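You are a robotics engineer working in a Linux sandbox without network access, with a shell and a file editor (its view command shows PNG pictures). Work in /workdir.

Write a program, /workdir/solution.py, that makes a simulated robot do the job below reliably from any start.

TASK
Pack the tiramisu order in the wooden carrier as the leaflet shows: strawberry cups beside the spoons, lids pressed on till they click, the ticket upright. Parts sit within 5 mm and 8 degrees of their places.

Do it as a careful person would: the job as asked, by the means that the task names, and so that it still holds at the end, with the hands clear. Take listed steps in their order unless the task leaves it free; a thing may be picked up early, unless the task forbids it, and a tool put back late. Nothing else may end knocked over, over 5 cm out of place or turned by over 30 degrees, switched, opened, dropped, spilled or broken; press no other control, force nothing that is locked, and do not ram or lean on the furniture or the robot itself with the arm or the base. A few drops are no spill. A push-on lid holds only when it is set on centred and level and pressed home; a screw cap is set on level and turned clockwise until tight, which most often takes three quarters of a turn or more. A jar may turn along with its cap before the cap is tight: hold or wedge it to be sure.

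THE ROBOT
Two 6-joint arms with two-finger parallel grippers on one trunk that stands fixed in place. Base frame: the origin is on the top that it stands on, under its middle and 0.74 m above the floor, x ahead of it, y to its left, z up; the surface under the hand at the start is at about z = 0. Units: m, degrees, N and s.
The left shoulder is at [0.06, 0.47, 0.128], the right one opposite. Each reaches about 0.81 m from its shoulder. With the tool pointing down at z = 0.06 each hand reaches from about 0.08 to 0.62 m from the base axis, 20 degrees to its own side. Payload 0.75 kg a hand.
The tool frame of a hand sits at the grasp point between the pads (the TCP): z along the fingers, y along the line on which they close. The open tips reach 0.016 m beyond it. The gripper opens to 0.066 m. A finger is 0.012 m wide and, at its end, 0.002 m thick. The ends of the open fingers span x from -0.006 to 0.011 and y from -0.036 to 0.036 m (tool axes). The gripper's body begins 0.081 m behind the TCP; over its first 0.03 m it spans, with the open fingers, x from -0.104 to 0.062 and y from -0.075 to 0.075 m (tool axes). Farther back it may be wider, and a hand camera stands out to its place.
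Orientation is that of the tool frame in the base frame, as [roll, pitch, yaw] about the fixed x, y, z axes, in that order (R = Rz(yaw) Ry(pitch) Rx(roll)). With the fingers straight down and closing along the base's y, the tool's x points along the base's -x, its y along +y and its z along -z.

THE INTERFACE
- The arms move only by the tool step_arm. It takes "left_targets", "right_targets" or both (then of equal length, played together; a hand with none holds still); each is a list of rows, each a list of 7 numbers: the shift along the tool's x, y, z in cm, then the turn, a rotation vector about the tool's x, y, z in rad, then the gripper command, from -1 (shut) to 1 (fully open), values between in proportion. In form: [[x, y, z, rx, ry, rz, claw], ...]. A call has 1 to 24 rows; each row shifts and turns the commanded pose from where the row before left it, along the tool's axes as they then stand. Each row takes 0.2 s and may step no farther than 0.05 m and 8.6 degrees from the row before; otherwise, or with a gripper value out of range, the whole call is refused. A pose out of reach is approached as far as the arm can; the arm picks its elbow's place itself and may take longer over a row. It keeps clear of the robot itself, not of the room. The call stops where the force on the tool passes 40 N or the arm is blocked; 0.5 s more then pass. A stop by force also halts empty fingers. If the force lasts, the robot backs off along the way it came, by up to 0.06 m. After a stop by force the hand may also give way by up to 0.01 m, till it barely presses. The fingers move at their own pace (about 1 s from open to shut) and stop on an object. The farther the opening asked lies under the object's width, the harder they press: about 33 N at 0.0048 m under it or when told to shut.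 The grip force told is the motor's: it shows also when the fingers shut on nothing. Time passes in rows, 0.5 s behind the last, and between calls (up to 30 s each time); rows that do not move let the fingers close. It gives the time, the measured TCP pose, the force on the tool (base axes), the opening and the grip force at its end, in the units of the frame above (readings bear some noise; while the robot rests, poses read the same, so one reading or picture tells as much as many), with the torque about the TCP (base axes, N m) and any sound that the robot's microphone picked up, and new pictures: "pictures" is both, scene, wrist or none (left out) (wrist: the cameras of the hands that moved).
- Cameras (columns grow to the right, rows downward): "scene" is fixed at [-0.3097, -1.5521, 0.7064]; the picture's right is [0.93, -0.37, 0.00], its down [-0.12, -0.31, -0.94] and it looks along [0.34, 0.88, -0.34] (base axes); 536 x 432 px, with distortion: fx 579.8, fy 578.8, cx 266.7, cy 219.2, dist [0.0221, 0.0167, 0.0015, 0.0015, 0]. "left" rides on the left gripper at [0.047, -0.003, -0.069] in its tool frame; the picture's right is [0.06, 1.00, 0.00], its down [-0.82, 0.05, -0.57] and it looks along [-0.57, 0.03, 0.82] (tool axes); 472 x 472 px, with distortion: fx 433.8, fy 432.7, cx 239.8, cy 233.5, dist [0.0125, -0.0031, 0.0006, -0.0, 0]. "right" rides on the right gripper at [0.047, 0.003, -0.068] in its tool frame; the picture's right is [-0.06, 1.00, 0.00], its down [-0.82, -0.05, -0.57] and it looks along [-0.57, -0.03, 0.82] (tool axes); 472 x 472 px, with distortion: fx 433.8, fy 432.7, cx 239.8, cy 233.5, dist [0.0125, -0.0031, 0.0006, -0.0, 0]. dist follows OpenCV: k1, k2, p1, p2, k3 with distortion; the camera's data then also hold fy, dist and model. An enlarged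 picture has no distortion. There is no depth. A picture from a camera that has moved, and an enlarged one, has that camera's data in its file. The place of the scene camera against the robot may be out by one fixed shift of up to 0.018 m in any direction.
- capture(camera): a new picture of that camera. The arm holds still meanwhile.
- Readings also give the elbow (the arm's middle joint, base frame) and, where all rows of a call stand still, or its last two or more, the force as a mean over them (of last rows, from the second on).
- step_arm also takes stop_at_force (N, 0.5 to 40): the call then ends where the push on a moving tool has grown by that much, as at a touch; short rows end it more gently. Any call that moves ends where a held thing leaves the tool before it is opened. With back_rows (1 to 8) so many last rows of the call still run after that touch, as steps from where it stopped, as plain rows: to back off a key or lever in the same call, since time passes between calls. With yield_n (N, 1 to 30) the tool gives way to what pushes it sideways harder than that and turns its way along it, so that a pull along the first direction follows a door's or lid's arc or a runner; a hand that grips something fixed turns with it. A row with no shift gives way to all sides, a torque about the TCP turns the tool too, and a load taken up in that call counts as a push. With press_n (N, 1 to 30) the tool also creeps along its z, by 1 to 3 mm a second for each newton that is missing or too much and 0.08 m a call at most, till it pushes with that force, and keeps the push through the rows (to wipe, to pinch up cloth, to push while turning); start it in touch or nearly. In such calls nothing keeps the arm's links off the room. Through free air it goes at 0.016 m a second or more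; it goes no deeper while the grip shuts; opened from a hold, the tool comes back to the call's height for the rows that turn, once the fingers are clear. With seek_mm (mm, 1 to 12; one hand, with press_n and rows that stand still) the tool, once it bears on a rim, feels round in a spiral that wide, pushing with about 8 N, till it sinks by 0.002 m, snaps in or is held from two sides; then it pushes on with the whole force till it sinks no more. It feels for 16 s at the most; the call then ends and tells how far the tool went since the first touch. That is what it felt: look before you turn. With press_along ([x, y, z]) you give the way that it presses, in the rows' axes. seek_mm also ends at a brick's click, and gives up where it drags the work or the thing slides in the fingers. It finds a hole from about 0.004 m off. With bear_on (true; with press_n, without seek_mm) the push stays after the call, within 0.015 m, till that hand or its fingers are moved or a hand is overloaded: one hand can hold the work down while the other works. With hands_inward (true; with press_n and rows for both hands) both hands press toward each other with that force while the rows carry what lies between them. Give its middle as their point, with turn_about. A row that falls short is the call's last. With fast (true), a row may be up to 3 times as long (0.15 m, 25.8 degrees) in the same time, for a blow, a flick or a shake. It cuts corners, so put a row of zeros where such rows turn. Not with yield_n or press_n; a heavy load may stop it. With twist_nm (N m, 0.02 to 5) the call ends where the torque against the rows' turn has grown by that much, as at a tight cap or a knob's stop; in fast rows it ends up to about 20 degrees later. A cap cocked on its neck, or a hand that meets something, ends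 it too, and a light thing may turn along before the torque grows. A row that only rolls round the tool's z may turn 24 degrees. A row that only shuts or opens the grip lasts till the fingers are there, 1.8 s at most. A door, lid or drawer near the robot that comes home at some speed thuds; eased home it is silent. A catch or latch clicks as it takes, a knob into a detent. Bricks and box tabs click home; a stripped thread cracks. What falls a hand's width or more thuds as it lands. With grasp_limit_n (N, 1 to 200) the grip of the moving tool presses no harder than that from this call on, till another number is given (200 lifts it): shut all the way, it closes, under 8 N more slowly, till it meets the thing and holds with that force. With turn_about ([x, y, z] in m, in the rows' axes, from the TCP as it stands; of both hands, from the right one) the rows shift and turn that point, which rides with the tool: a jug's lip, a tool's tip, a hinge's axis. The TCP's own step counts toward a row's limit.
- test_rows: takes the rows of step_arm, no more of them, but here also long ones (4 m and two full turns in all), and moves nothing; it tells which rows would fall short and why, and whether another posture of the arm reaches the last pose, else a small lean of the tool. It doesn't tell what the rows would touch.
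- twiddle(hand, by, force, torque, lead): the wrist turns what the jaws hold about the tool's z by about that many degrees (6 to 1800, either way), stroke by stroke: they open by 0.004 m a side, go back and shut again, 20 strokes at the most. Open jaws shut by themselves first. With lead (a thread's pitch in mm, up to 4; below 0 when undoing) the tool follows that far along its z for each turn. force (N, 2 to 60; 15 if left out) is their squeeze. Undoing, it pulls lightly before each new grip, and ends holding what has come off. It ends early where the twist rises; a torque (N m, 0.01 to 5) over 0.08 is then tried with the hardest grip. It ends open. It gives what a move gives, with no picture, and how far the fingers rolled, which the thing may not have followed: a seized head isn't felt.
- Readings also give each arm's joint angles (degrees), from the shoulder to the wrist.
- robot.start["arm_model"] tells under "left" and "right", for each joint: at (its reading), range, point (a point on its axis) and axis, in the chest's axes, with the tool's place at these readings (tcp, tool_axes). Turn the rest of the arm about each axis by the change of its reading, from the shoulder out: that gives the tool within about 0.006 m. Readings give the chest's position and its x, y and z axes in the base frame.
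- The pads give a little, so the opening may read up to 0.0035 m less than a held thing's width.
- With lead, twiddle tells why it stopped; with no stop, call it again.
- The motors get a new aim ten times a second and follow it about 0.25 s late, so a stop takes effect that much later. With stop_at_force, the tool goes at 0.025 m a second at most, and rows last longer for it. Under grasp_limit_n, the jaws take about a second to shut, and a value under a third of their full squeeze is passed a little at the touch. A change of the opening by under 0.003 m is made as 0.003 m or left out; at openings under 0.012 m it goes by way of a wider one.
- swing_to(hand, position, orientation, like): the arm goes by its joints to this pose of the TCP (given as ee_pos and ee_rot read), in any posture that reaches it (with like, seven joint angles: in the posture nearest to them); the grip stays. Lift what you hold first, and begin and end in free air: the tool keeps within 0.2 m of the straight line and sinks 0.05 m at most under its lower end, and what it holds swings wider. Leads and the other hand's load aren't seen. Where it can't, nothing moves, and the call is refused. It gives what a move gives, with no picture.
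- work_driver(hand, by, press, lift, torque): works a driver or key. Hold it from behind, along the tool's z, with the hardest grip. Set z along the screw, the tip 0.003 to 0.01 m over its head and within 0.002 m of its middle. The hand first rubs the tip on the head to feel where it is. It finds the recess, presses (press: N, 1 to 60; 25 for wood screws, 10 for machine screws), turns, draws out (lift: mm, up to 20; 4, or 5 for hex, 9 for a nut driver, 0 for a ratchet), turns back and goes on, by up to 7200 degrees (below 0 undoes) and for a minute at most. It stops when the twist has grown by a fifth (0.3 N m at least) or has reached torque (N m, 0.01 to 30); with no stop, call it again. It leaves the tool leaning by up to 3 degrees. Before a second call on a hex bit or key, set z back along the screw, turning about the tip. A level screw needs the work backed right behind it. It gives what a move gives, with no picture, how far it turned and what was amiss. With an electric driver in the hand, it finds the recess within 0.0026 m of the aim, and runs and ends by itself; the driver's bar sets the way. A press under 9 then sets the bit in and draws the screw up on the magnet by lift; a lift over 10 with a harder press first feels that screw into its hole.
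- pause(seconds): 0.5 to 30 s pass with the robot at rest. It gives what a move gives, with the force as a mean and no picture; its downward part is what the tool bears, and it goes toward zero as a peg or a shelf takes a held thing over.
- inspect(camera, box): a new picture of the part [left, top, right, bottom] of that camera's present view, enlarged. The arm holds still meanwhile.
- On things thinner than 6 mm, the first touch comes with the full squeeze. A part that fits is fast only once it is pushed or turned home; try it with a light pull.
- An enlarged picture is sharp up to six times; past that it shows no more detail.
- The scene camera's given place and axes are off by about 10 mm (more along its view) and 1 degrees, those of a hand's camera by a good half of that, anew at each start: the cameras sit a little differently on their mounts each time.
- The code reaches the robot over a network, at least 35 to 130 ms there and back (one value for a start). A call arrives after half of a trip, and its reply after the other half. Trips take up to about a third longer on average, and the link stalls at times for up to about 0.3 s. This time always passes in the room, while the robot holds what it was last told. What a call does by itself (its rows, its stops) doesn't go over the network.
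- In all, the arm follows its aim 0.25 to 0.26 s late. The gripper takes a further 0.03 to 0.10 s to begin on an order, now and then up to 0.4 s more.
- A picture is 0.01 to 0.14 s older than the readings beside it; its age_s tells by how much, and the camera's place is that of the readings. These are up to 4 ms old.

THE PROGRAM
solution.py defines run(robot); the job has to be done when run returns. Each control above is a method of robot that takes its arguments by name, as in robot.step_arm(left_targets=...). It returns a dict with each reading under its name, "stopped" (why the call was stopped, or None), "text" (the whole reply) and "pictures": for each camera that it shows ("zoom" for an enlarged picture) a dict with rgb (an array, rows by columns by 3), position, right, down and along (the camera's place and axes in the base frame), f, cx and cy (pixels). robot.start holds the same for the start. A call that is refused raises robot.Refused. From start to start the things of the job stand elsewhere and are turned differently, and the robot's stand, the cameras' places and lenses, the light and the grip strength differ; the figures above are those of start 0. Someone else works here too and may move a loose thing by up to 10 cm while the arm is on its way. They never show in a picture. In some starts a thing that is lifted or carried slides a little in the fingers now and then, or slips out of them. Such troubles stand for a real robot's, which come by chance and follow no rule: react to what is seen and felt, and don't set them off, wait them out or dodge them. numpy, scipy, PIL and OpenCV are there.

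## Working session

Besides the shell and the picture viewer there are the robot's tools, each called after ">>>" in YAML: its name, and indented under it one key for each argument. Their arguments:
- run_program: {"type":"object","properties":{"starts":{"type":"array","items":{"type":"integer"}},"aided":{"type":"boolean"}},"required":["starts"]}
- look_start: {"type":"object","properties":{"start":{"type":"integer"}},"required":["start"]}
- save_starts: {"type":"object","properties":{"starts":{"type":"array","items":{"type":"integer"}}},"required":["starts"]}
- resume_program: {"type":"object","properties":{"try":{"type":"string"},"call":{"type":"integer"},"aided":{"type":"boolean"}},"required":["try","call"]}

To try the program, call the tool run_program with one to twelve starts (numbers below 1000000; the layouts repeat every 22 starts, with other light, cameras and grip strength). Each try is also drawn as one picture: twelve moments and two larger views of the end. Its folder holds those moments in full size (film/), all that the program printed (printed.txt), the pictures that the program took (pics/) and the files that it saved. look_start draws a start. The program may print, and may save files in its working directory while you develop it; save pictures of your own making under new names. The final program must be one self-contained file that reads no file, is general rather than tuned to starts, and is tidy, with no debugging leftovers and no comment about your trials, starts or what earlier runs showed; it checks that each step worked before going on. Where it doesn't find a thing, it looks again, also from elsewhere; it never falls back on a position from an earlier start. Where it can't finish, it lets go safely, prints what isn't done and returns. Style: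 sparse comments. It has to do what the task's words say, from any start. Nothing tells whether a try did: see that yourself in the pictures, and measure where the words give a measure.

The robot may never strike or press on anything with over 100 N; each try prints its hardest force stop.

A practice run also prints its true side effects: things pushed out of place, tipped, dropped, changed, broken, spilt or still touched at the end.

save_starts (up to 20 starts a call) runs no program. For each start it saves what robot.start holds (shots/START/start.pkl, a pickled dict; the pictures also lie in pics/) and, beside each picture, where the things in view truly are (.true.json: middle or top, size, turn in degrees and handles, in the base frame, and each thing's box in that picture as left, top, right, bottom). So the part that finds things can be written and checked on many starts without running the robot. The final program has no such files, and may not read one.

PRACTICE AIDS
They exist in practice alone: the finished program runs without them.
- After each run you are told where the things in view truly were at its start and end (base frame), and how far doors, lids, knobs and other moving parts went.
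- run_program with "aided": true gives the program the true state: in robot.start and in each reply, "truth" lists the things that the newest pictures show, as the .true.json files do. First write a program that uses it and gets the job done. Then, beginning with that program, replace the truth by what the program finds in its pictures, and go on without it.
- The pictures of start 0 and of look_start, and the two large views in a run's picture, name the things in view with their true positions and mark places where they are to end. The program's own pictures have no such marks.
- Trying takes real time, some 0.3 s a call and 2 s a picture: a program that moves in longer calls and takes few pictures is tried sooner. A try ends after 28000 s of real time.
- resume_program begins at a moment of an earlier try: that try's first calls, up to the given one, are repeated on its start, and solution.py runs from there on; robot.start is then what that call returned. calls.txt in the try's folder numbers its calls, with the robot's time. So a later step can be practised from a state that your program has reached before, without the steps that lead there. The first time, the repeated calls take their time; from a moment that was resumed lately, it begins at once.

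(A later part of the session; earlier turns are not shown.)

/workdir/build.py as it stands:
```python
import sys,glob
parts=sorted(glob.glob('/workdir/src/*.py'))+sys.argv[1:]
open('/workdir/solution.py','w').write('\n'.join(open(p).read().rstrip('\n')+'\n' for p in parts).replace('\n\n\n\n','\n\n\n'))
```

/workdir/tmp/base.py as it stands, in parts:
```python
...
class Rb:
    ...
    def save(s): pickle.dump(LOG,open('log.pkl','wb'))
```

View /workdir/tmp/m2.png

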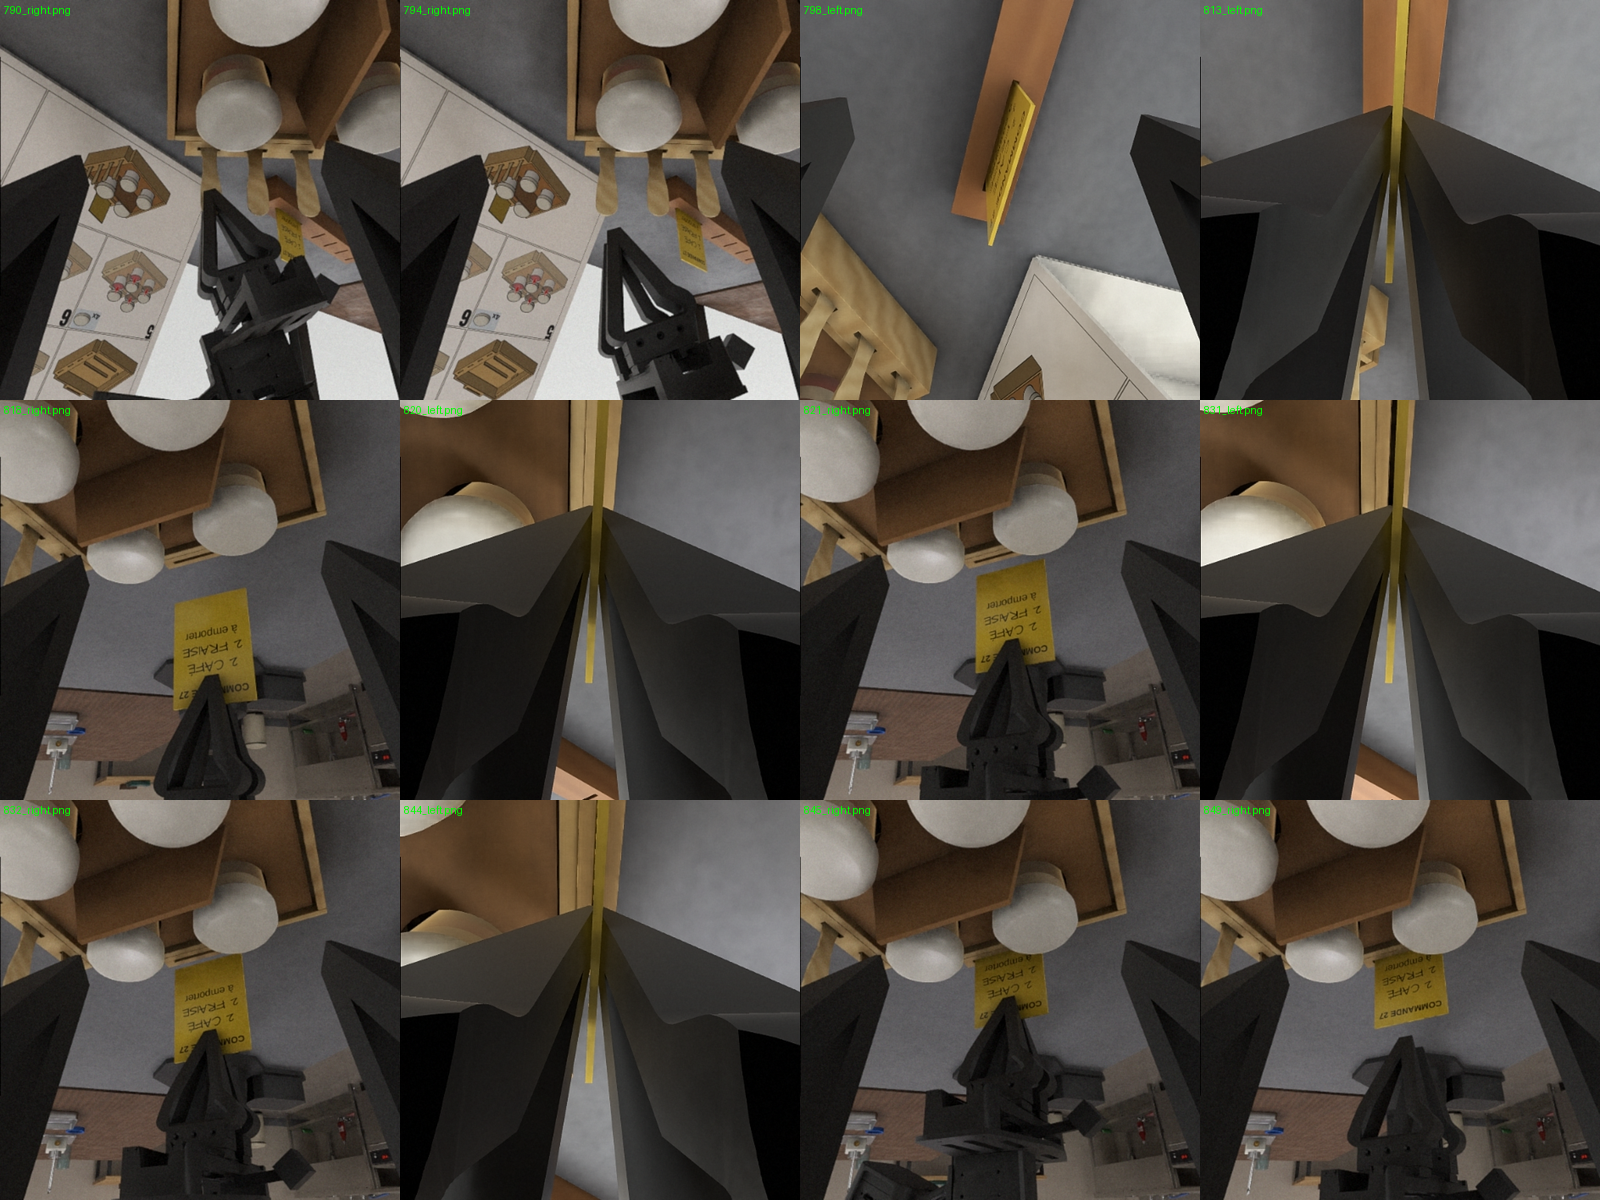

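>>> run_program:
  starts: [5007,5008,5009,5010,5011,5012,5013,5014,5015,5016,5017,777777]

```text
start 5007: the program ran to its end; ended at 1104 s after 824 calls; force stops 0; side effects: none; picture: runs/056_start5007/film.png
truly, at the start (base frame, m): wooden dessert carrier middle [0.395, 0.071, 0.02], turned -74.0 degrees; ice pack middle [0.318, 0.546, 0.012], turned -143.0 degrees; card pot holder middle [0.257, 0.345, 0.029], turned 64.0 degrees; coffee tiramisu cup middle [0.155, -0.049, 0.03], turned 12.0 degrees; strawberry tiramisu cup middle [0.268, -0.137, 0.03], turned -47.0 degrees; coffee tiramisu cup middle [0.366, -0.158, 0.03], turned -10.0 degrees; strawberry tiramisu cup middle [0.298, -0.233, 0.03], turned -86.0 degrees; wooden dessert spoon middle [0.502, 0.465, 0.053], turned -90.0 degrees; wooden dessert spoon middle [0.502, 0.425, 0.053], turned -90.0 degrees; wooden dessert spoon middle [0.497, 0.385, 0.053], turned -90.0 degrees; wooden dessert spoon middle [0.502, 0.345, 0.053], turned -90.0 degrees; order ticket middle [0.501, 0.265, 0.049], turned -90.0 degrees; domed lid middle [0.13, -0.335, 0.008], turned 103.0 degrees; domed lid middle [0.326, -0.367, 0.008], turned 117.0 degrees; domed lid middle [0.463, -0.169, 0.008], turned -76.0 degrees; domed lid middle [0.488, -0.306, 0.008], turned 78.0 degrees
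truly, at the end (base frame, m): wooden dessert carrier middle [0.396, 0.072, 0.02], turned -74.0 degrees; card pot holder middle [0.386, 0.079, 0.06], turned 106.0 degrees; coffee tiramisu cup middle [0.42, 0.134, 0.035], turned 90.0 degrees; strawberry tiramisu cup middle [0.444, 0.053, 0.035], turned 13.0 degrees; coffee tiramisu cup middle [0.329, 0.108, 0.035], turned -38.0 degrees; strawberry tiramisu cup middle [0.35, 0.025, 0.035], turned -71.0 degrees; wooden dessert spoon middle [0.361, -0.042, 0.055], turned -74.0 degrees; wooden dessert spoon middle [0.396, -0.033, 0.055], turned -74.0 degrees; order ticket middle [0.485, 0.107, 0.063], turned -74.0 degrees; domed lid middle [0.329, 0.108, 0.066], turned -105.0 degrees; domed lid middle [0.42, 0.134, 0.066], turned 58.0 degrees; domed lid middle [0.444, 0.053, 0.066], turned -138.0 degrees; domed lid middle [0.35, 0.025, 0.066], turned 124.0 degrees; bread tray middle [0.255, -0.81, 0.015], turned -90.0 degrees

start 5008: the program ran to its end; ended at 1147 s after 811 calls; force stops 0; side effects: none; picture: runs/056_start5008/film.png
truly, at the start (base frame, m): wooden dessert carrier middle [0.369, 0.067, 0.02], turned -94.0 degrees; ice pack middle [0.2, 0.587, 0.012], turned -66.0 degrees; card pot holder middle [0.314, 0.359, 0.029], turned 30.0 degrees; coffee tiramisu cup middle [0.201, -0.055, 0.03], turned 109.0 degrees; strawberry tiramisu cup middle [0.129, -0.186, 0.03], turned -99.0 degrees; coffee tiramisu cup middle [0.388, -0.126, 0.03], turned -2.0 degrees; strawberry tiramisu cup middle [0.204, -0.227, 0.03], turned -86.0 degrees; wooden dessert spoon middle [0.502, 0.465, 0.053], turned -90.0 degrees; wooden dessert spoon middle [0.502, 0.425, 0.053], turned -90.0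 degrees; wooden dessert spoon middle [0.497, 0.385, 0.053], turned -90.0 degrees; wooden dessert spoon middle [0.502, 0.345, 0.053], turned -90.0 degrees; order ticket middle [0.501, 0.265, 0.049], turned -90.0 degrees; domed lid middle [0.195, -0.386, 0.008], turned -170.0 degrees; domed lid middle [0.388, -0.363, 0.008], turned -94.0 degrees; domed lid middle [0.46, -0.115, 0.008], turned -87.0 degrees; domed lid middle [0.414, -0.213, 0.008], turned 13.0 degrees
truly, at the end (base frame, m): wooden dessert carrier middle [0.369, 0.067, 0.02], turned -94.0 degrees; ice pack middle [0.364, 0.077, 0.017], turned 86.0 degrees; card pot holder middle [0.362, 0.079, 0.06], turned -94.0 degrees; coffee tiramisu cup middle [0.414, 0.118, 0.035], turned 164.0 degrees; strawberry tiramisu cup middle [0.406, 0.034, 0.035], turned -10.0 degrees; coffee tiramisu cup middle [0.316, 0.124, 0.035], turned -37.0 degrees; strawberry tiramisu cup middle [0.31, 0.04, 0.035], turned -106.0 degrees; wooden dessert spoon middle [0.335, -0.032, 0.055], turned -94.0 degrees; wooden dessert spoon middle [0.297, -0.029, 0.055], turned -94.0 degrees; wooden dessert spoon middle [0.377, -0.033, 0.055], turned -94.0 degrees; wooden dessert spoon middle [0.415, -0.038, 0.055], turned -94.0 degrees; order ticket middle [0.466, 0.069, 0.063], turned -94.0 degrees; domed lid middle [0.316, 0.124, 0.066], turned 21.0 degrees; domed lid middle [0.414, 0.118, 0.066], turned -146.0 degrees; domed lid middle [0.406, 0.034, 0.066], turned -124.0 degrees; domed lid middle [0.31, 0.04, 0.066], turned 24.0 degrees

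start 5009: the program ran to its end; ended at 1072 s after 788 calls; force stops 0; side effects: none; picture: runs/056_start5009/film.png
truly, at the start (base frame, m): wooden dessert carrier middle [0.377, 0.056, 0.02], turned 79.0 degrees; ice pack middle [0.415, 0.505, 0.012], turned 118.0 degrees; card pot holder middle [0.306, 0.306, 0.029], turned -97.0 degrees; coffee tiramisu cup middle [0.203, -0.065, 0.03], turned -59.0 degrees; strawberry tiramisu cup middle [0.184, -0.16, 0.03], turned -98.0 degrees; coffee tiramisu cup middle [0.334, -0.137, 0.03], turned -26.0 degrees; strawberry tiramisu cup middle [0.341, -0.237, 0.03], turned 51.0 degrees; wooden dessert spoon middle [0.503, 0.465, 0.053], turned -90.0 degrees; wooden dessert spoon middle [0.503, 0.425, 0.053], turned -90.0 degrees; wooden dessert spoon middle [0.497, 0.385, 0.053], turned -90.0 degrees; wooden dessert spoon middle [0.503, 0.345, 0.053], turned -90.0 degrees; order ticket middle [0.502, 0.265, 0.049], turned -90.0 degrees; domed lid middle [0.173, -0.31, 0.008], turned 5.0 degrees; domed lid middle [0.391, -0.391, 0.008], turned 150.0 degrees; domed lid middle [0.455, -0.132, 0.008], turned 76.0 degrees; domed lid middle [0.461, -0.257, 0.008], turned -62.0 degrees
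truly, at the end (base frame, m): wooden dessert carrier middle [0.377, 0.056, 0.02], turned 79.0 degrees; ice pack middle [0.383, 0.046, 0.017], turned 80.0 degrees; card pot holder middle [0.382, 0.047, 0.06], turned -101.0 degrees; coffee tiramisu cup middle [0.326, 0.013, 0.035], turned -70.0 degrees; strawberry tiramisu cup middle [0.438, 0.078, 0.035], turned -19.0 degrees; strawberry tiramisu cup middle [0.342, 0.098, 0.035], turned -140.0 degrees; wooden dessert spoon middle [0.345, 0.164, 0.055], turned -100.0 degrees; wooden dessert spoon middle [0.463, 0.142, 0.055], turned -101.0 degrees; order ticket middle [0.283, 0.064, 0.063], turned 80.0 degrees; domed lid middle [0.422, -0.002, 0.066], turned -124.0 degrees; domed lid middle [0.326, 0.013, 0.066], turned 169.0 degrees; domed lid middle [0.342, 0.098, 0.066], turned 64.0 degrees; domed lid middle [0.438, 0.078, 0.066], turned -119.0 degrees; bread tray middle [0.255, -0.81, 0.015], turned -90.0 degrees

start 5010: the program ran to its end; ended at 1387 s after 1032 calls; force stops 21, the hardest at 52 N; side effects: none; picture: runs/056_start5010/film.png
truly, at the start (base frame, m): wooden dessert carrier middle [0.306, 0.12, 0.02], turned -81.0 degrees; ice pack middle [0.25, 0.564, 0.012], turned 126.0 degrees; card pot holder middle [0.29, 0.369, 0.029], turned -166.0 degrees; coffee tiramisu cup middle [0.141, -0.01, 0.03], turned 167.0 degrees; strawberry tiramisu cup middle [0.055, -0.123, 0.03], turned 65.0 degrees; coffee tiramisu cup middle [0.302, -0.097, 0.03], turned 9.0 degrees; strawberry tiramisu cup middle [0.164, -0.218, 0.03], turned 68.0 degrees; wooden dessert spoon middle [0.452, 0.465, 0.053], turned -90.0 degrees; wooden dessert spoon middle [0.452, 0.425, 0.053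], turned -90.0 degrees; wooden dessert spoon middle [0.447, 0.385, 0.053], turned -90.0 degrees; wooden dessert spoon middle [0.452, 0.345, 0.053], turned -90.0 degrees; order ticket middle [0.451, 0.265, 0.049], turned -90.0 degrees; domed lid middle [0.035, -0.271, 0.008], turned 99.0 degrees; domed lid middle [0.305, -0.266, 0.008], turned 82.0 degrees; domed lid middle [0.421, -0.197, 0.008], turned -13.0 degrees; domed lid middle [0.423, -0.306, 0.008], turned 115.0 degrees
truly, at the end (base frame, m): 
Stopped, as the lid isn't where it was. Not packed: lid, lid, spoon, spoon, spoon, spoon, ticket.

start 5011: the program ran to its end; ended at 1142 s after 879 calls; force stops 0; side effects: none; picture: runs/056_start5011/film.png
truly, at the start (base frame, m): wooden dessert carrier middle [0.411, -0.024, 0.02], turned -94.0 degrees; ice pack middle [0.255, 0.421, 0.012], turned 89.0 degrees; card pot holder middle [0.227, 0.228, 0.029], turned -176.0 degrees; coffee tiramisu cup middle [0.224, -0.178, 0.03], turned 129.0 degrees; strawberry tiramisu cup middle [0.242, -0.302, 0.03], turned 100.0 degrees; coffee tiramisu cup middle [0.362, -0.227, 0.03], turned 48.0 degrees; strawberry tiramisu cup middle [0.338, -0.334, 0.03], turned 41.0 degrees; wooden dessert spoon middle [0.502, 0.365, 0.053], turned -90.0 degrees; wooden dessert spoon middle [0.502, 0.325, 0.053], turned -90.0 degrees; wooden dessert spoon middle [0.497, 0.285, 0.053], turned -90.0 degrees; wooden dessert spoon middle [0.503, 0.245, 0.053], turned -90.0 degrees; order ticket middle [0.502, 0.165, 0.049], turned -90.0 degrees; domed lid middle [0.155, -0.271, 0.008], turned -99.0 degrees; domed lid middle [0.209, -0.432, 0.008], turned -71.0 degrees; domed lid middle [0.449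, -0.216, 0.008], turned -107.0 degrees; domed lid middle [0.434, -0.369, 0.008], turned -124.0 degrees
truly, at the end (base frame, m): wooden dessert carrier middle [0.411, -0.026, 0.02], turned -94.0 degrees; card pot holder middle [0.405, -0.016, 0.06], turned 87.0 degrees; coffee tiramisu cup middle [0.36, 0.028, 0.035], turned 95.0 degrees; strawberry tiramisu cup middle [0.451, -0.059, 0.035], turned 66.0 degrees; strawberry tiramisu cup middle [0.354, -0.057, 0.035], turned 50.0 degrees; wooden dessert spoon middle [0.339, -0.122, 0.055], turned -94.0 degrees; wooden dessert spoon middle [0.379, -0.125, 0.055], turned -94.0 degrees; wooden dessert spoon middle [0.421, -0.128, 0.055], turned 86.0 degrees; wooden dessert spoon middle [0.46, -0.129, 0.055], turned -94.0 degrees; order ticket middle [0.507, -0.022, 0.063], turned -94.0 degrees; domed lid middle [0.457, 0.024, 0.066], turned 167.0 degrees; domed lid middle [0.36, 0.028, 0.066], turned 91.0 degrees; domed lid middle [0.354, -0.057, 0.066], turned -94.0 degrees; domed lid middle [0.451, -0.059, 0.066], turned -110.0 degrees

start 5012: the program ran to its end; ended at 1160 s after 845 calls; force stops 0; side effects: none; picture: runs/056_start5012/film.png
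truly, at the start (base frame, m): wooden dessert carrier middle [0.313, -0.028, 0.02], turned -88.0 degrees; ice pack middle [0.299, 0.442, 0.012], turned -137.0 degrees; card pot holder middle [0.152, 0.224, 0.029], turned -21.0 degrees; coffee tiramisu cup middle [0.243, -0.256, 0.03], turned 180.0 degrees; strawberry tiramisu cup middle [0.093, -0.324, 0.03], turned 66.0 degrees; coffee tiramisu cup middle [0.356, -0.21, 0.03], turned 179.0 degrees; strawberry tiramisu cup middle [0.34, -0.283, 0.03], turned 15.0 degrees; wooden dessert spoon middle [0.503, 0.365, 0.053], turned -90.0 degrees; wooden dessert spoon middle [0.503, 0.325, 0.053], turned -90.0 degrees; wooden dessert spoon middle [0.497, 0.285, 0.053], turned -90.0 degrees; wooden dessert spoon middle [0.503, 0.245, 0.053], turned -90.0 degrees; order ticket middle [0.502, 0.165, 0.049], turned -90.0 degrees; domed lid middle [0.236, -0.452, 0.008], turned -157.0 degrees; domed lid middle [0.435, -0.506, 0.008], turned 39.0 degrees; domed lid middle [0.458, -0.249, 0.008], turned -89.0 degrees; domed lid middle [0.411, -0.378, 0.008], turned 59.0 degrees
truly, at the end (base frame, m): wooden dessert carrier middle [0.313, -0.027, 0.02], turned -88.0 degrees; card pot holder middle [0.306, -0.018, 0.06], turned -88.0 degrees; coffee tiramisu cup middle [0.354, 0.026, 0.035], turned 168.0 degrees; strawberry tiramisu cup middle [0.258, -0.061, 0.035], turned 24.0 degrees; strawberry tiramisu cup middle [0.356, -0.057, 0.035], turned 4.0 degrees; wooden dessert spoon middle [0.373, -0.126, 0.055], turned -88.0 degrees; wooden dessert spoon middle [0.252, -0.13, 0.055], turned -90.0 degrees; wooden dessert spoon middle [0.327, -0.128, 0.055], turned -88.0 degrees; order ticket middle [0.408, -0.015, 0.063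], turned -89.0 degrees; domed lid middle [0.255, 0.023, 0.066], turned -109.0 degrees; domed lid middle [0.354, 0.026, 0.066], turned 88.0 degrees; domed lid middle [0.258, -0.061, 0.066], turned -71.0 degrees; domed lid middle [0.356, -0.057, 0.066], turned 76.0 degrees

start 5013: the program ran to its end; ended at 1094 s after 809 calls; force stops 0; side effects: none; picture: runs/056_start5013/film.png
truly, at the start (base frame, m): wooden dessert carrier middle [0.335, 0.094, 0.02], turned -117.0 degrees; ice pack middle [0.293, 0.548, 0.012], turned -177.0 degrees; card pot holder middle [0.259, 0.366, 0.029], turned 170.0 degrees; coffee tiramisu cup middle [0.149, -0.147, 0.03], turned -90.0 degrees; strawberry tiramisu cup middle [0.204, -0.294, 0.03], turned -164.0 degrees; coffee tiramisu cup middle [0.264, -0.107, 0.03], turned -36.0 degrees; strawberry tiramisu cup middle [0.295, -0.215, 0.03], turned 21.0 degrees; wooden dessert spoon middle [0.502, 0.465, 0.053], turned -90.0 degrees; wooden dessert spoon middle [0.502, 0.425, 0.053], turned -90.0 degrees; wooden dessert spoon middle [0.497, 0.385, 0.053], turned -90.0 degrees; wooden dessert spoon middle [0.502, 0.345, 0.053], turned -90.0 degrees; order ticket middle [0.501, 0.265, 0.049], turned -90.0 degrees; domed lid middle [0.198, -0.433, 0.008], turned -91.0 degrees; domed lid middle [0.422, -0.415, 0.008], turned 5.0 degrees; domed lid middle [0.474, -0.147, 0.008], turned 50.0 degrees; domed lid middle [0.567, -0.292, 0.008], turned -51.0 degrees
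truly, at the end (base frame, m): wooden dessert carrier middle [0.335, 0.094, 0.02], turned -117.0 degrees; ice pack middle [0.335, 0.106, 0.017], turned 63.0 degrees; card pot holder middle [0.335, 0.107, 0.06], turned 63.0 degrees; coffee tiramisu cup middle [0.312, 0.167, 0.035], turned -72.0 degrees; strawberry tiramisu cup middle [0.357, 0.047, 0.035], turned -116.0 degrees; coffee tiramisu cup middle [0.397, 0.123, 0.035], turned 12.0 degrees; strawberry tiramisu cup middle [0.274, 0.093, 0.035], turned 11.0 degrees; wooden dessert spoon middle [0.338, -0.02, 0.055], turned -117.0 degrees; wooden dessert spoon middle [0.298, 0.0, 0.055], turned -117.0 degrees; wooden dessert spoon middle [0.263, 0.018, 0.055], turned -117.0 degrees; wooden dessert spoon middle [0.231, 0.035, 0.055], turned -117.0 degrees; order ticket middle [0.423, 0.061, 0.063], turned -117.0 degrees; domed lid middle [0.312, 0.167, 0.066], turned 121.0 degrees; domed lid middle [0.397, 0.123, 0.066], turned 142.0 degrees; domed lid middle [0.357, 0.047, 0.066], turned 113.0 degrees; domed lid middle [0.274, 0.093, 0.066], turned -31.0 degrees

start 5014: the program ran to its end; ended at 1017 s after 761 calls; force stops 0; side effects: none; picture: runs/056_start5014/film.png
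truly, at the start (base frame, m): wooden dessert carrier middle [0.26, -0.026, 0.02], turned -93.0 degrees; ice pack middle [0.262, 0.482, 0.012], turned -151.0 degrees; card pot holder middle [0.262, 0.243, 0.029], turned -116.0 degrees; coffee tiramisu cup middle [0.043, -0.136, 0.03], turned -123.0 degrees; strawberry tiramisu cup middle [0.145, -0.294, 0.03], turned -60.0 degrees; coffee tiramisu cup middle [0.312, -0.194, 0.03], turned -12.0 degrees; strawberry tiramisu cup middle [0.19, -0.201, 0.03], turned 121.0 degrees; wooden dessert spoon middle [0.452, 0.415, 0.053], turned -90.0 degrees; wooden dessert spoon middle [0.452, 0.375, 0.053], turned -90.0 degrees; wooden dessert spoon middle [0.447, 0.335, 0.053], turned -90.0 degrees; wooden dessert spoon middle [0.453, 0.295, 0.053], turned -90.0 degrees; order ticket middle [0.452, 0.215, 0.049], turned -90.0 degrees; domed lid middle [0.274, -0.341, 0.008], turned -175.0 degrees; domed lid middle [0.38, -0.454, 0.008], turned 85.0 degrees; domed lid middle [0.401, -0.243, 0.008], turned -128.0 degrees; domed lid middle [0.49, -0.372, 0.008], turned -79.0 degrees
truly, at the end (base frame, m): wooden dessert carrier middle [0.26, -0.025, 0.02], turned -93.0 degrees; card pot holder middle [0.254, -0.015, 0.06], turned -92.0 degrees; coffee tiramisu cup middle [0.209, 0.029, 0.035], turned -140.0 degrees; strawberry tiramisu cup middle [0.299, -0.057, 0.035], turned -122.0 degrees; strawberry tiramisu cup middle [0.204, -0.056, 0.035], turned 76.0 degrees; wooden dessert spoon middle [0.191, -0.123, 0.055], turned -93.0 degrees; wooden dessert spoon middle [0.231, -0.124, 0.055], turned -93.0 degrees; wooden dessert spoon middle [0.271, -0.126, 0.055], turned -93.0 degrees; wooden dessert spoon middle [0.31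, -0.127, 0.055], turned -93.0 degrees; order ticket middle [0.355, -0.02, 0.063], turned -93.0 degrees; domed lid middle [0.204, -0.056, 0.066], turned -163.0 degrees; domed lid middle [0.303, 0.026, 0.066], turned 127.0 degrees; domed lid middle [0.209, 0.029, 0.066], turned -40.0 degrees; domed lid middle [0.299, -0.057, 0.066], turned -67.0 degrees

start 5015: the program ran to its end; ended at 1306 s after 1020 calls; force stops 0; side effects: none; picture: runs/056_start5015/film.png
truly, at the start (base frame, m): wooden dessert carrier middle [0.312, 0.084, 0.02], turned -97.0 degrees; ice pack middle [0.395, 0.571, 0.012], turned 103.0 degrees; card pot holder middle [0.296, 0.334, 0.029], turned -80.0 degrees; coffee tiramisu cup middle [0.201, -0.091, 0.03], turned -168.0 degrees; strawberry tiramisu cup middle [0.116, -0.112, 0.03], turned 80.0 degrees; coffee tiramisu cup middle [0.364, -0.118, 0.03], turned 170.0 degrees; strawberry tiramisu cup middle [0.233, -0.166, 0.03], turned -6.0 degrees; wooden dessert spoon middle [0.503, 0.465, 0.053], turned -90.0 degrees; wooden dessert spoon middle [0.503, 0.425, 0.053], turned -90.0 degrees; wooden dessert spoon middle [0.497, 0.385, 0.053], turned -90.0 degrees; wooden dessert spoon middle [0.503, 0.345, 0.053], turned -90.0 degrees; order ticket middle [0.502, 0.265, 0.049], turned -90.0 degrees; domed lid middle [0.11, -0.291, 0.008], turned 53.0 degrees; domed lid middle [0.366, -0.305, 0.008], turned 140.0 degrees; domed lid middle [0.465, -0.096, 0.008], turned -46.0 degrees; domed lid middle [0.425, -0.215, 0.008], turned -85.0 degrees
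truly, at the end (base frame, m): wooden dessert carrier middle [0.313, 0.084, 0.02], turned -97.0 degrees; card pot holder middle [0.307, 0.095, 0.06], turned -97.0 degrees; coffee tiramisu cup middle [0.358, 0.131, 0.035], turned -115.0 degrees; strawberry tiramisu cup middle [0.254, 0.058, 0.035], turned 32.0 degrees; coffee tiramisu cup middle [0.265, 0.144, 0.035], turned -107.0 degrees; strawberry tiramisu cup middle [0.349, 0.048, 0.035], turned 48.0 degrees; wooden dessert spoon middle [0.35, -0.022, 0.055], turned -97.0 degrees; wooden dessert spoon middle [0.315, -0.018, 0.055], turned -97.0 degrees; wooden dessert spoon middle [0.272, -0.011, 0.055], turned -97.0 degrees; wooden dessert spoon middle [0.236, -0.007, 0.055], turned -97.0 degrees; order ticket middle [0.41, 0.083, 0.063], turned -97.0 degrees; domed lid middle [0.265, 0.144, 0.066], turned -162.0 degrees; domed lid middle [0.254, 0.058, 0.066], turned -92.0 degrees; domed lid middle [0.349, 0.048, 0.066], turned 24.0 degrees; domed lid middle [0.358, 0.131, 0.066], turned -150.0 degrees

start 5016: the program ran to its end; ended at 1100 s after 796 calls; force stops 0; side effects: none; picture: runs/056_start5016/film.png
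truly, at the start (base frame, m): wooden dessert carrier middle [0.331, 0.049, 0.02], turned -90.0 degrees; ice pack middle [0.249, 0.537, 0.012], turned -105.0 degrees; card pot holder middle [0.279, 0.31, 0.029], turned 170.0 degrees; coffee tiramisu cup middle [0.163, -0.015, 0.03], turned 14.0 degrees; strawberry tiramisu cup middle [0.238, -0.121, 0.03], turned 66.0 degrees; coffee tiramisu cup middle [0.345, -0.115, 0.03], turned -39.0 degrees; strawberry tiramisu cup middle [0.335, -0.212, 0.03], turned -148.0 degrees; wooden dessert spoon middle [0.503, 0.465, 0.053], turned -90.0 degrees; wooden dessert spoon middle [0.503, 0.425, 0.053], turned -90.0 degrees; wooden dessert spoon middle [0.497, 0.385, 0.053], turned -90.0 degrees; wooden dessert spoon middle [0.503, 0.345, 0.053], turned -90.0 degrees; order ticket middle [0.502, 0.265, 0.049], turned -90.0 degrees; domed lid middle [0.193, -0.303, 0.008], turned 133.0 degrees; domed lid middle [0.433, -0.426, 0.008], turned -30.0 degrees; domed lid middle [0.444, -0.148, 0.008], turned -82.0 degrees; domed lid middle [0.469, -0.259, 0.008], turned -108.0 degrees
truly, at the end (base frame, m): wooden dessert carrier middle [0.331, 0.049, 0.02], turned -90.0 degrees; ice pack middle [0.324, 0.059, 0.017], turned 90.0 degrees; card pot holder middle [0.323, 0.06, 0.06], turned 91.0 degrees; coffee tiramisu cup middle [0.371, 0.104, 0.035], turned 76.0 degrees; strawberry tiramisu cup middle [0.274, 0.016, 0.035], turned 38.0 degrees; coffee tiramisu cup middle [0.276, 0.103, 0.035], turned -54.0 degrees; strawberry tiramisu cup middle [0.373, 0.018, 0.035], turned -176.0 degrees; wooden dessert spoon middle [0.306, -0.052, 0.055], turned -89.0 degrees; wooden dessert spoon middle [0.268, -0.053, 0.055], turned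 -90.0 degrees; wooden dessert spoon middle [0.342, -0.051, 0.055], turned -90.0 degrees; wooden dessert spoon middle [0.387, -0.05, 0.055], turned -89.0 degrees; order ticket middle [0.427, 0.058, 0.063], turned -89.0 degrees; domed lid middle [0.276, 0.103, 0.066], turned -61.0 degrees; domed lid middle [0.371, 0.104, 0.066], turned 33.0 degrees; domed lid middle [0.274, 0.016, 0.066], turned -78.0 degrees; domed lid middle [0.373, 0.018, 0.066], turned -121.0 degrees

start 5017: the program ran to its end; ended at 681 s after 485 calls; force stops 0; side effects: none; picture: runs/056_start5017/film.png
truly, at the start (base frame, m): wooden dessert carrier middle [0.36, 0.069, 0.02], turned -175.0 degrees; ice pack middle [0.267, 0.539, 0.012], turned -97.0 degrees; card pot holder middle [0.27, 0.315, 0.029], turned -103.0 degrees; coffee tiramisu cup middle [0.14, -0.035, 0.03], turned -154.0 degrees; strawberry tiramisu cup middle [0.187, -0.237, 0.03], turned 122.0 degrees; coffee tiramisu cup middle [0.331, -0.115, 0.03], turned 14.0 degrees; strawberry tiramisu cup middle [0.304, -0.22, 0.03], turned 91.0 degrees; wooden dessert spoon middle [0.502, 0.465, 0.053], turned -90.0 degrees; wooden dessert spoon middle [0.502, 0.425, 0.053], turned -90.0 degrees; wooden dessert spoon middle [0.497, 0.385, 0.053], turned -90.0 degrees; wooden dessert spoon middle [0.502, 0.345, 0.053], turned -90.0 degrees; order ticket middle [0.501, 0.265, 0.049], turned -90.0 degrees; domed lid middle [0.24, -0.373, 0.008], turned 111.0 degrees; domed lid middle [0.367, -0.368, 0.008], turned 106.0 degrees; domed lid middle [0.447, -0.129, 0.008], turned 115.0 degrees; domed lid middle [0.422, -0.229, 0.008], turned -13.0 degrees
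truly, at the end (base frame, m): wooden dessert carrier middle [0.36, 0.069, 0.02], turned -175.0 degrees; card pot holder middle [0.37, 0.077, 0.06], turned 5.0 degrees; coffee tiramisu cup middle [0.414, 0.034, 0.035], turned -104.0 degrees; strawberry tiramisu cup middle [0.325, 0.12, 0.035], turned 142.0 degrees; coffee tiramisu cup middle [0.407, 0.128, 0.035], turned -11.0 degrees; strawberry tiramisu cup middle [0.33, 0.025, 0.035], turned 110.0 degrees; wooden dessert spoon middle [0.502, 0.465, 0.053], turned -90.0 degrees; wooden dessert spoon middle [0.502, 0.425, 0.053], turned -90.0 degrees; wooden dessert spoon middle [0.497, 0.385, 0.053], turned -90.0 degrees; wooden dessert spoon middle [0.502, 0.345, 0.053], turned -90.0 degrees; order ticket middle [0.501, 0.265, 0.049], turned -90.0 degrees; domed lid middle [0.33, 0.029, 0.071], turned 148.0 degrees; domed lid middle [0.367, -0.368, 0.008], turned 106.0 degrees; domed lid middle [0.447, -0.129, 0.008], turned 115.0 degrees; domed lid middle [0.422, -0.229, 0.008], turned -13.0 degrees
Stopped, as the lid isn't where it was. Not packed: lid, lid, lid, lid, spoon, spoon, spoon, spoon, ticket.

start 777777: the program ran to its end; ended at 1089 s after 799 calls; force stops 0; side effects: none; picture: runs/056_start777777/film.png
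truly, at the start (base frame, m): wooden dessert carrier middle [0.313, 0.079, 0.02], turned -88.0 degrees; ice pack middle [0.295, 0.536, 0.012], turned 32.0 degrees; card pot holder middle [0.314, 0.343, 0.029], turned -68.0 degrees; coffee tiramisu cup middle [0.194, -0.116, 0.03], turned -59.0 degrees; strawberry tiramisu cup middle [0.073, -0.227, 0.03], turned 42.0 degrees; coffee tiramisu cup middle [0.311, -0.129, 0.03], turned 49.0 degrees; strawberry tiramisu cup middle [0.374, -0.229, 0.03], turned -19.0 degrees; wooden dessert spoon middle [0.502, 0.465, 0.053], turned -90.0 degrees; wooden dessert spoon middle [0.502, 0.425, 0.053], turned -90.0 degrees; wooden dessert spoon middle [0.497, 0.385, 0.053], turned -90.0 degrees; wooden dessert spoon middle [0.502, 0.345, 0.053], turned -90.0 degrees; order ticket middle [0.501, 0.265, 0.049], turned -90.0 degrees; domed lid middle [0.198, -0.294, 0.008], turned 154.0 degrees; domed lid middle [0.295, -0.356, 0.008], turned 145.0 degrees; domed lid middle [0.421, -0.131, 0.008], turned 6.0 degrees; leaflet middle [0.631, -0.072, 0.133], turned -87.0 degrees
truly, at the end (base frame, m): wooden dessert carrier middle [0.313, 0.08, 0.02], turned -88.0 degrees; card pot holder middle [0.305, 0.089, 0.06], turned -87.0 degrees; coffee tiramisu cup middle [0.352, 0.133, 0.035], turned 18.0 degrees; strawberry tiramisu cup middle [0.356, 0.05, 0.035], turned 60.0 degrees; coffee tiramisu cup middle [0.256, 0.129, 0.035], turned 83.0 degrees; strawberry tiramisu cup middle [0.258, 0.045, 0.035], turned -15.0 degrees; wooden dessert spoon middle [0.371, -0.017, 0.055], turned -88.0 degrees; wooden dessert spoon middle [0.332, -0.02, 0.055], turned -88.0 degrees; wooden dessert spoon middle [0.288, -0.022, 0.055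], turned -88.0 degrees; wooden dessert spoon middle [0.248, -0.023, 0.055], turned -88.0 degrees; order ticket middle [0.408, 0.093, 0.063], turned -88.0 degrees; domed lid middle [0.256, 0.129, 0.066], turned -36.0 degrees; domed lid middle [0.258, 0.045, 0.066], turned 178.0 degrees; domed lid middle [0.356, 0.05, 0.066], turned -21.0 degrees; domed lid middle [0.352, 0.133, 0.066], turned 175.0 degrees; bread tray middle [0.255, -0.81, 0.015], turned -90.0 degrees
```

```bash
cd /workdir; cat > tmp/mon.py <<'E'
# mon.py run from to [step] [cols] -> tmp/m2.png
import glob,os,sys
from PIL import Image, ImageDraw
a,b=int(sys.argv[2]),int(sys.argv[3]); st=int(sys.argv[4]) if len(sys.argv)>4 else 1; C=int(sys.argv[5]) if len(sys.argv)>5 else 6
num=lambda p:int(os.path.basename(p).split('_')[0])
ps=sorted([p for p in glob.glob(f'runs/{sys.argv[1]}/pics/*.png') if 'scene' not in p and a<=num(p)<=b],key=num)[::st]
S=1560//C; M=Image.new('RGB',(S*C,S*((len(ps)+C-1)//C)))
for i,p in enumerate(ps):
    im=Image.open(p).convert('RGB').resize((S,S),Image.LANCZOS); ImageDraw.Draw(im).text((4,4),os.path.basename(p),fill=(0,255,0)); M.paste(im,(S*(i%C),S*(i//C)))
M.save('tmp/m2.png'); print(len(ps))
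E
ls runs/056_start5017/pics/*.png | xargs -n1 basename | sort -n | tail -45 | tr '\n' ' '; echo; ls runs/056_start5010/pics/*.png | xargs -n1 basename | sort -n | tail -125 | sed 's/.png//; s/_right/r/; s/_left/l/' | tr '\n' ' '; python3 tmp/mon.py 056_start5017 395 560
```

```text
427_right.png 428_left.png 437_left.png 439_left.png 441_left.png 443_left.png 445_left.png 447_left.png 449_left.png 452_right.png 455_left.png 458_left.png 460_left.png 462_left.png 464_left.png 466_left.png 468_left.png 470_right.png 472_right.png 474_right.png 476_right.png 478_right.png 481_right.png 483_left.png 485_left.png 487_left.png 489_left.png 491_left.png 493_left.png 495_right.png 497_right.png 499_right.png 501_right.png 503_right.png 506_right.png 508_left.png 510_left.png 512_left.png 514_left.png 516_left.png 518_left.png 521_right.png 525_left.png 527_left.png 530_left.png 
525r 527r 529r 531r 533r 535r 537r 540r 553r 557l 559r 560l 574r 575l 577r 578l 591r 592l 603r 604l 608l 610r 611l 618r 619l 628r 629l 638l 640r 641l 650r 651l 660r 661l 671r 728r 730r 732r 746r 749l 751r 752l 762r 763l 765r 766l 776r 777l 799r 801r 803r 815r 818l 820r 821l 831r 832l 835r 836l 845r 846l 848r 849l 860l 862r 863l 879r 880l 882r 883l 892r 893l 895r 896l 909r 910l 913l 915r 916l 925r 926l 928r 929l 938r 939l 948r 949l 954r 978r 980r 982r 994r 997l 999r 1000l 1010r 1011l 1034r 1036r 1038r 1040r 1042r 1044r 1046r 1048r 1050r 1054l 1056l 1058l 1060l 1062l 1064l 1066r 1068r 1070r 1072r 1074r 1076r 1078r 1080r 1082r 1084r 1086r 1088r 1091r 51
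```

View /workdir/tmp/m2.png

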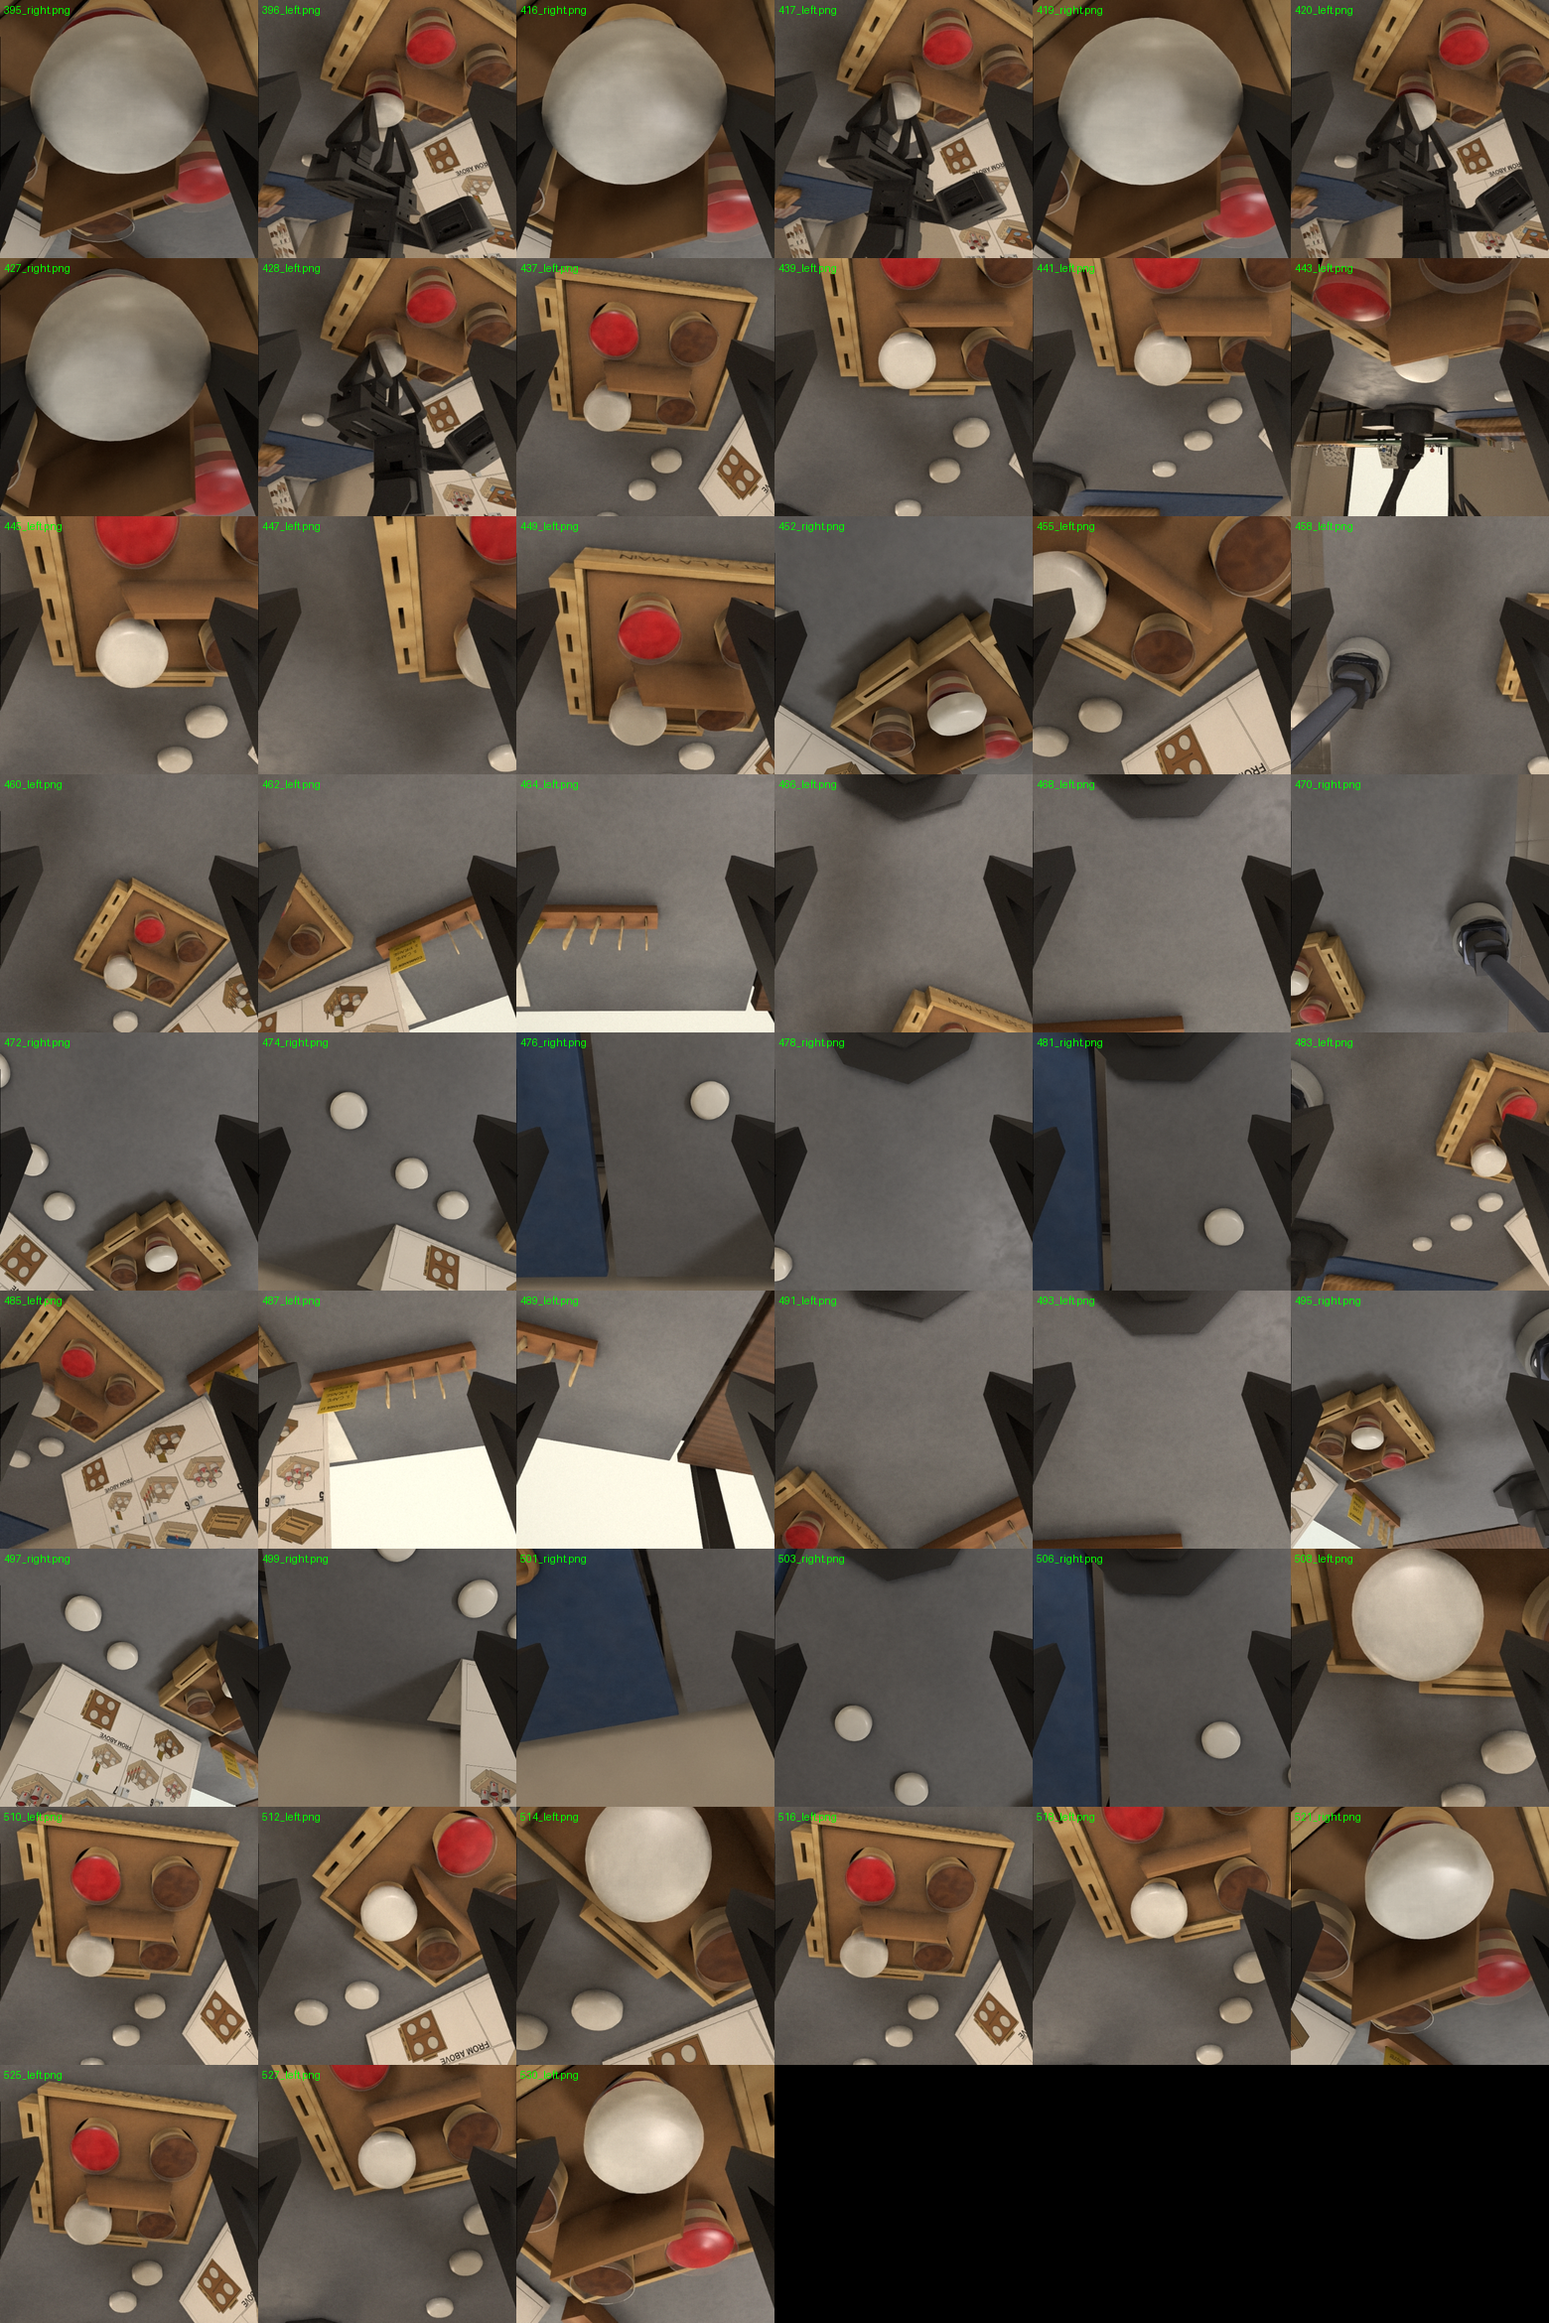

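```bash
cd /workdir; python3 tmp/mon.py 056_start5010 650 835 1 7; python3 build.py tmp/logger.py; awk '$1>=620 && $1<=680' runs/056_start5010/calls.txt | awk '{printf "%s:%s%s ",$1,$2,($4=="capture"?"c":"")}'; echo; grep -v "step_arm$\|capture$" runs/056_start5010/calls.txt | head
```

```text
28
620:889.3 621:890.3 622:891.4 623:892.4 624:893.6 625:894.7 626:895.7 627:896.8 628:897.8 629:898.9 630:900.1 631:901.2 632:902.2 633:903.2 634:904.3 635:905.3 636:906.5 637:907.6 638:908.6 639:909.6 640:910.7 641:911.8 642:913.2 643:914.2 644:915.2 645:916.3 646:917.3 647:918.5 648:919.6 649:920.6 650:921.6 651:922.7 652:923.7 653:924.9 654:925.9 655:927.0 656:928.0 657:929.1 658:930.1 659:931.3 660:932.4 661:933.4 662:934.4 663:935.5 664:936.5 665:937.9 666:938.9 667:940.0 668:941.0 669:942.0 670:943.1 671:943.9 672:944.9 673:947.0 674:951.5 675:951.6c 676:953.9 677:954.0c 678:959.4 679:959.5c 680:960.8 
```

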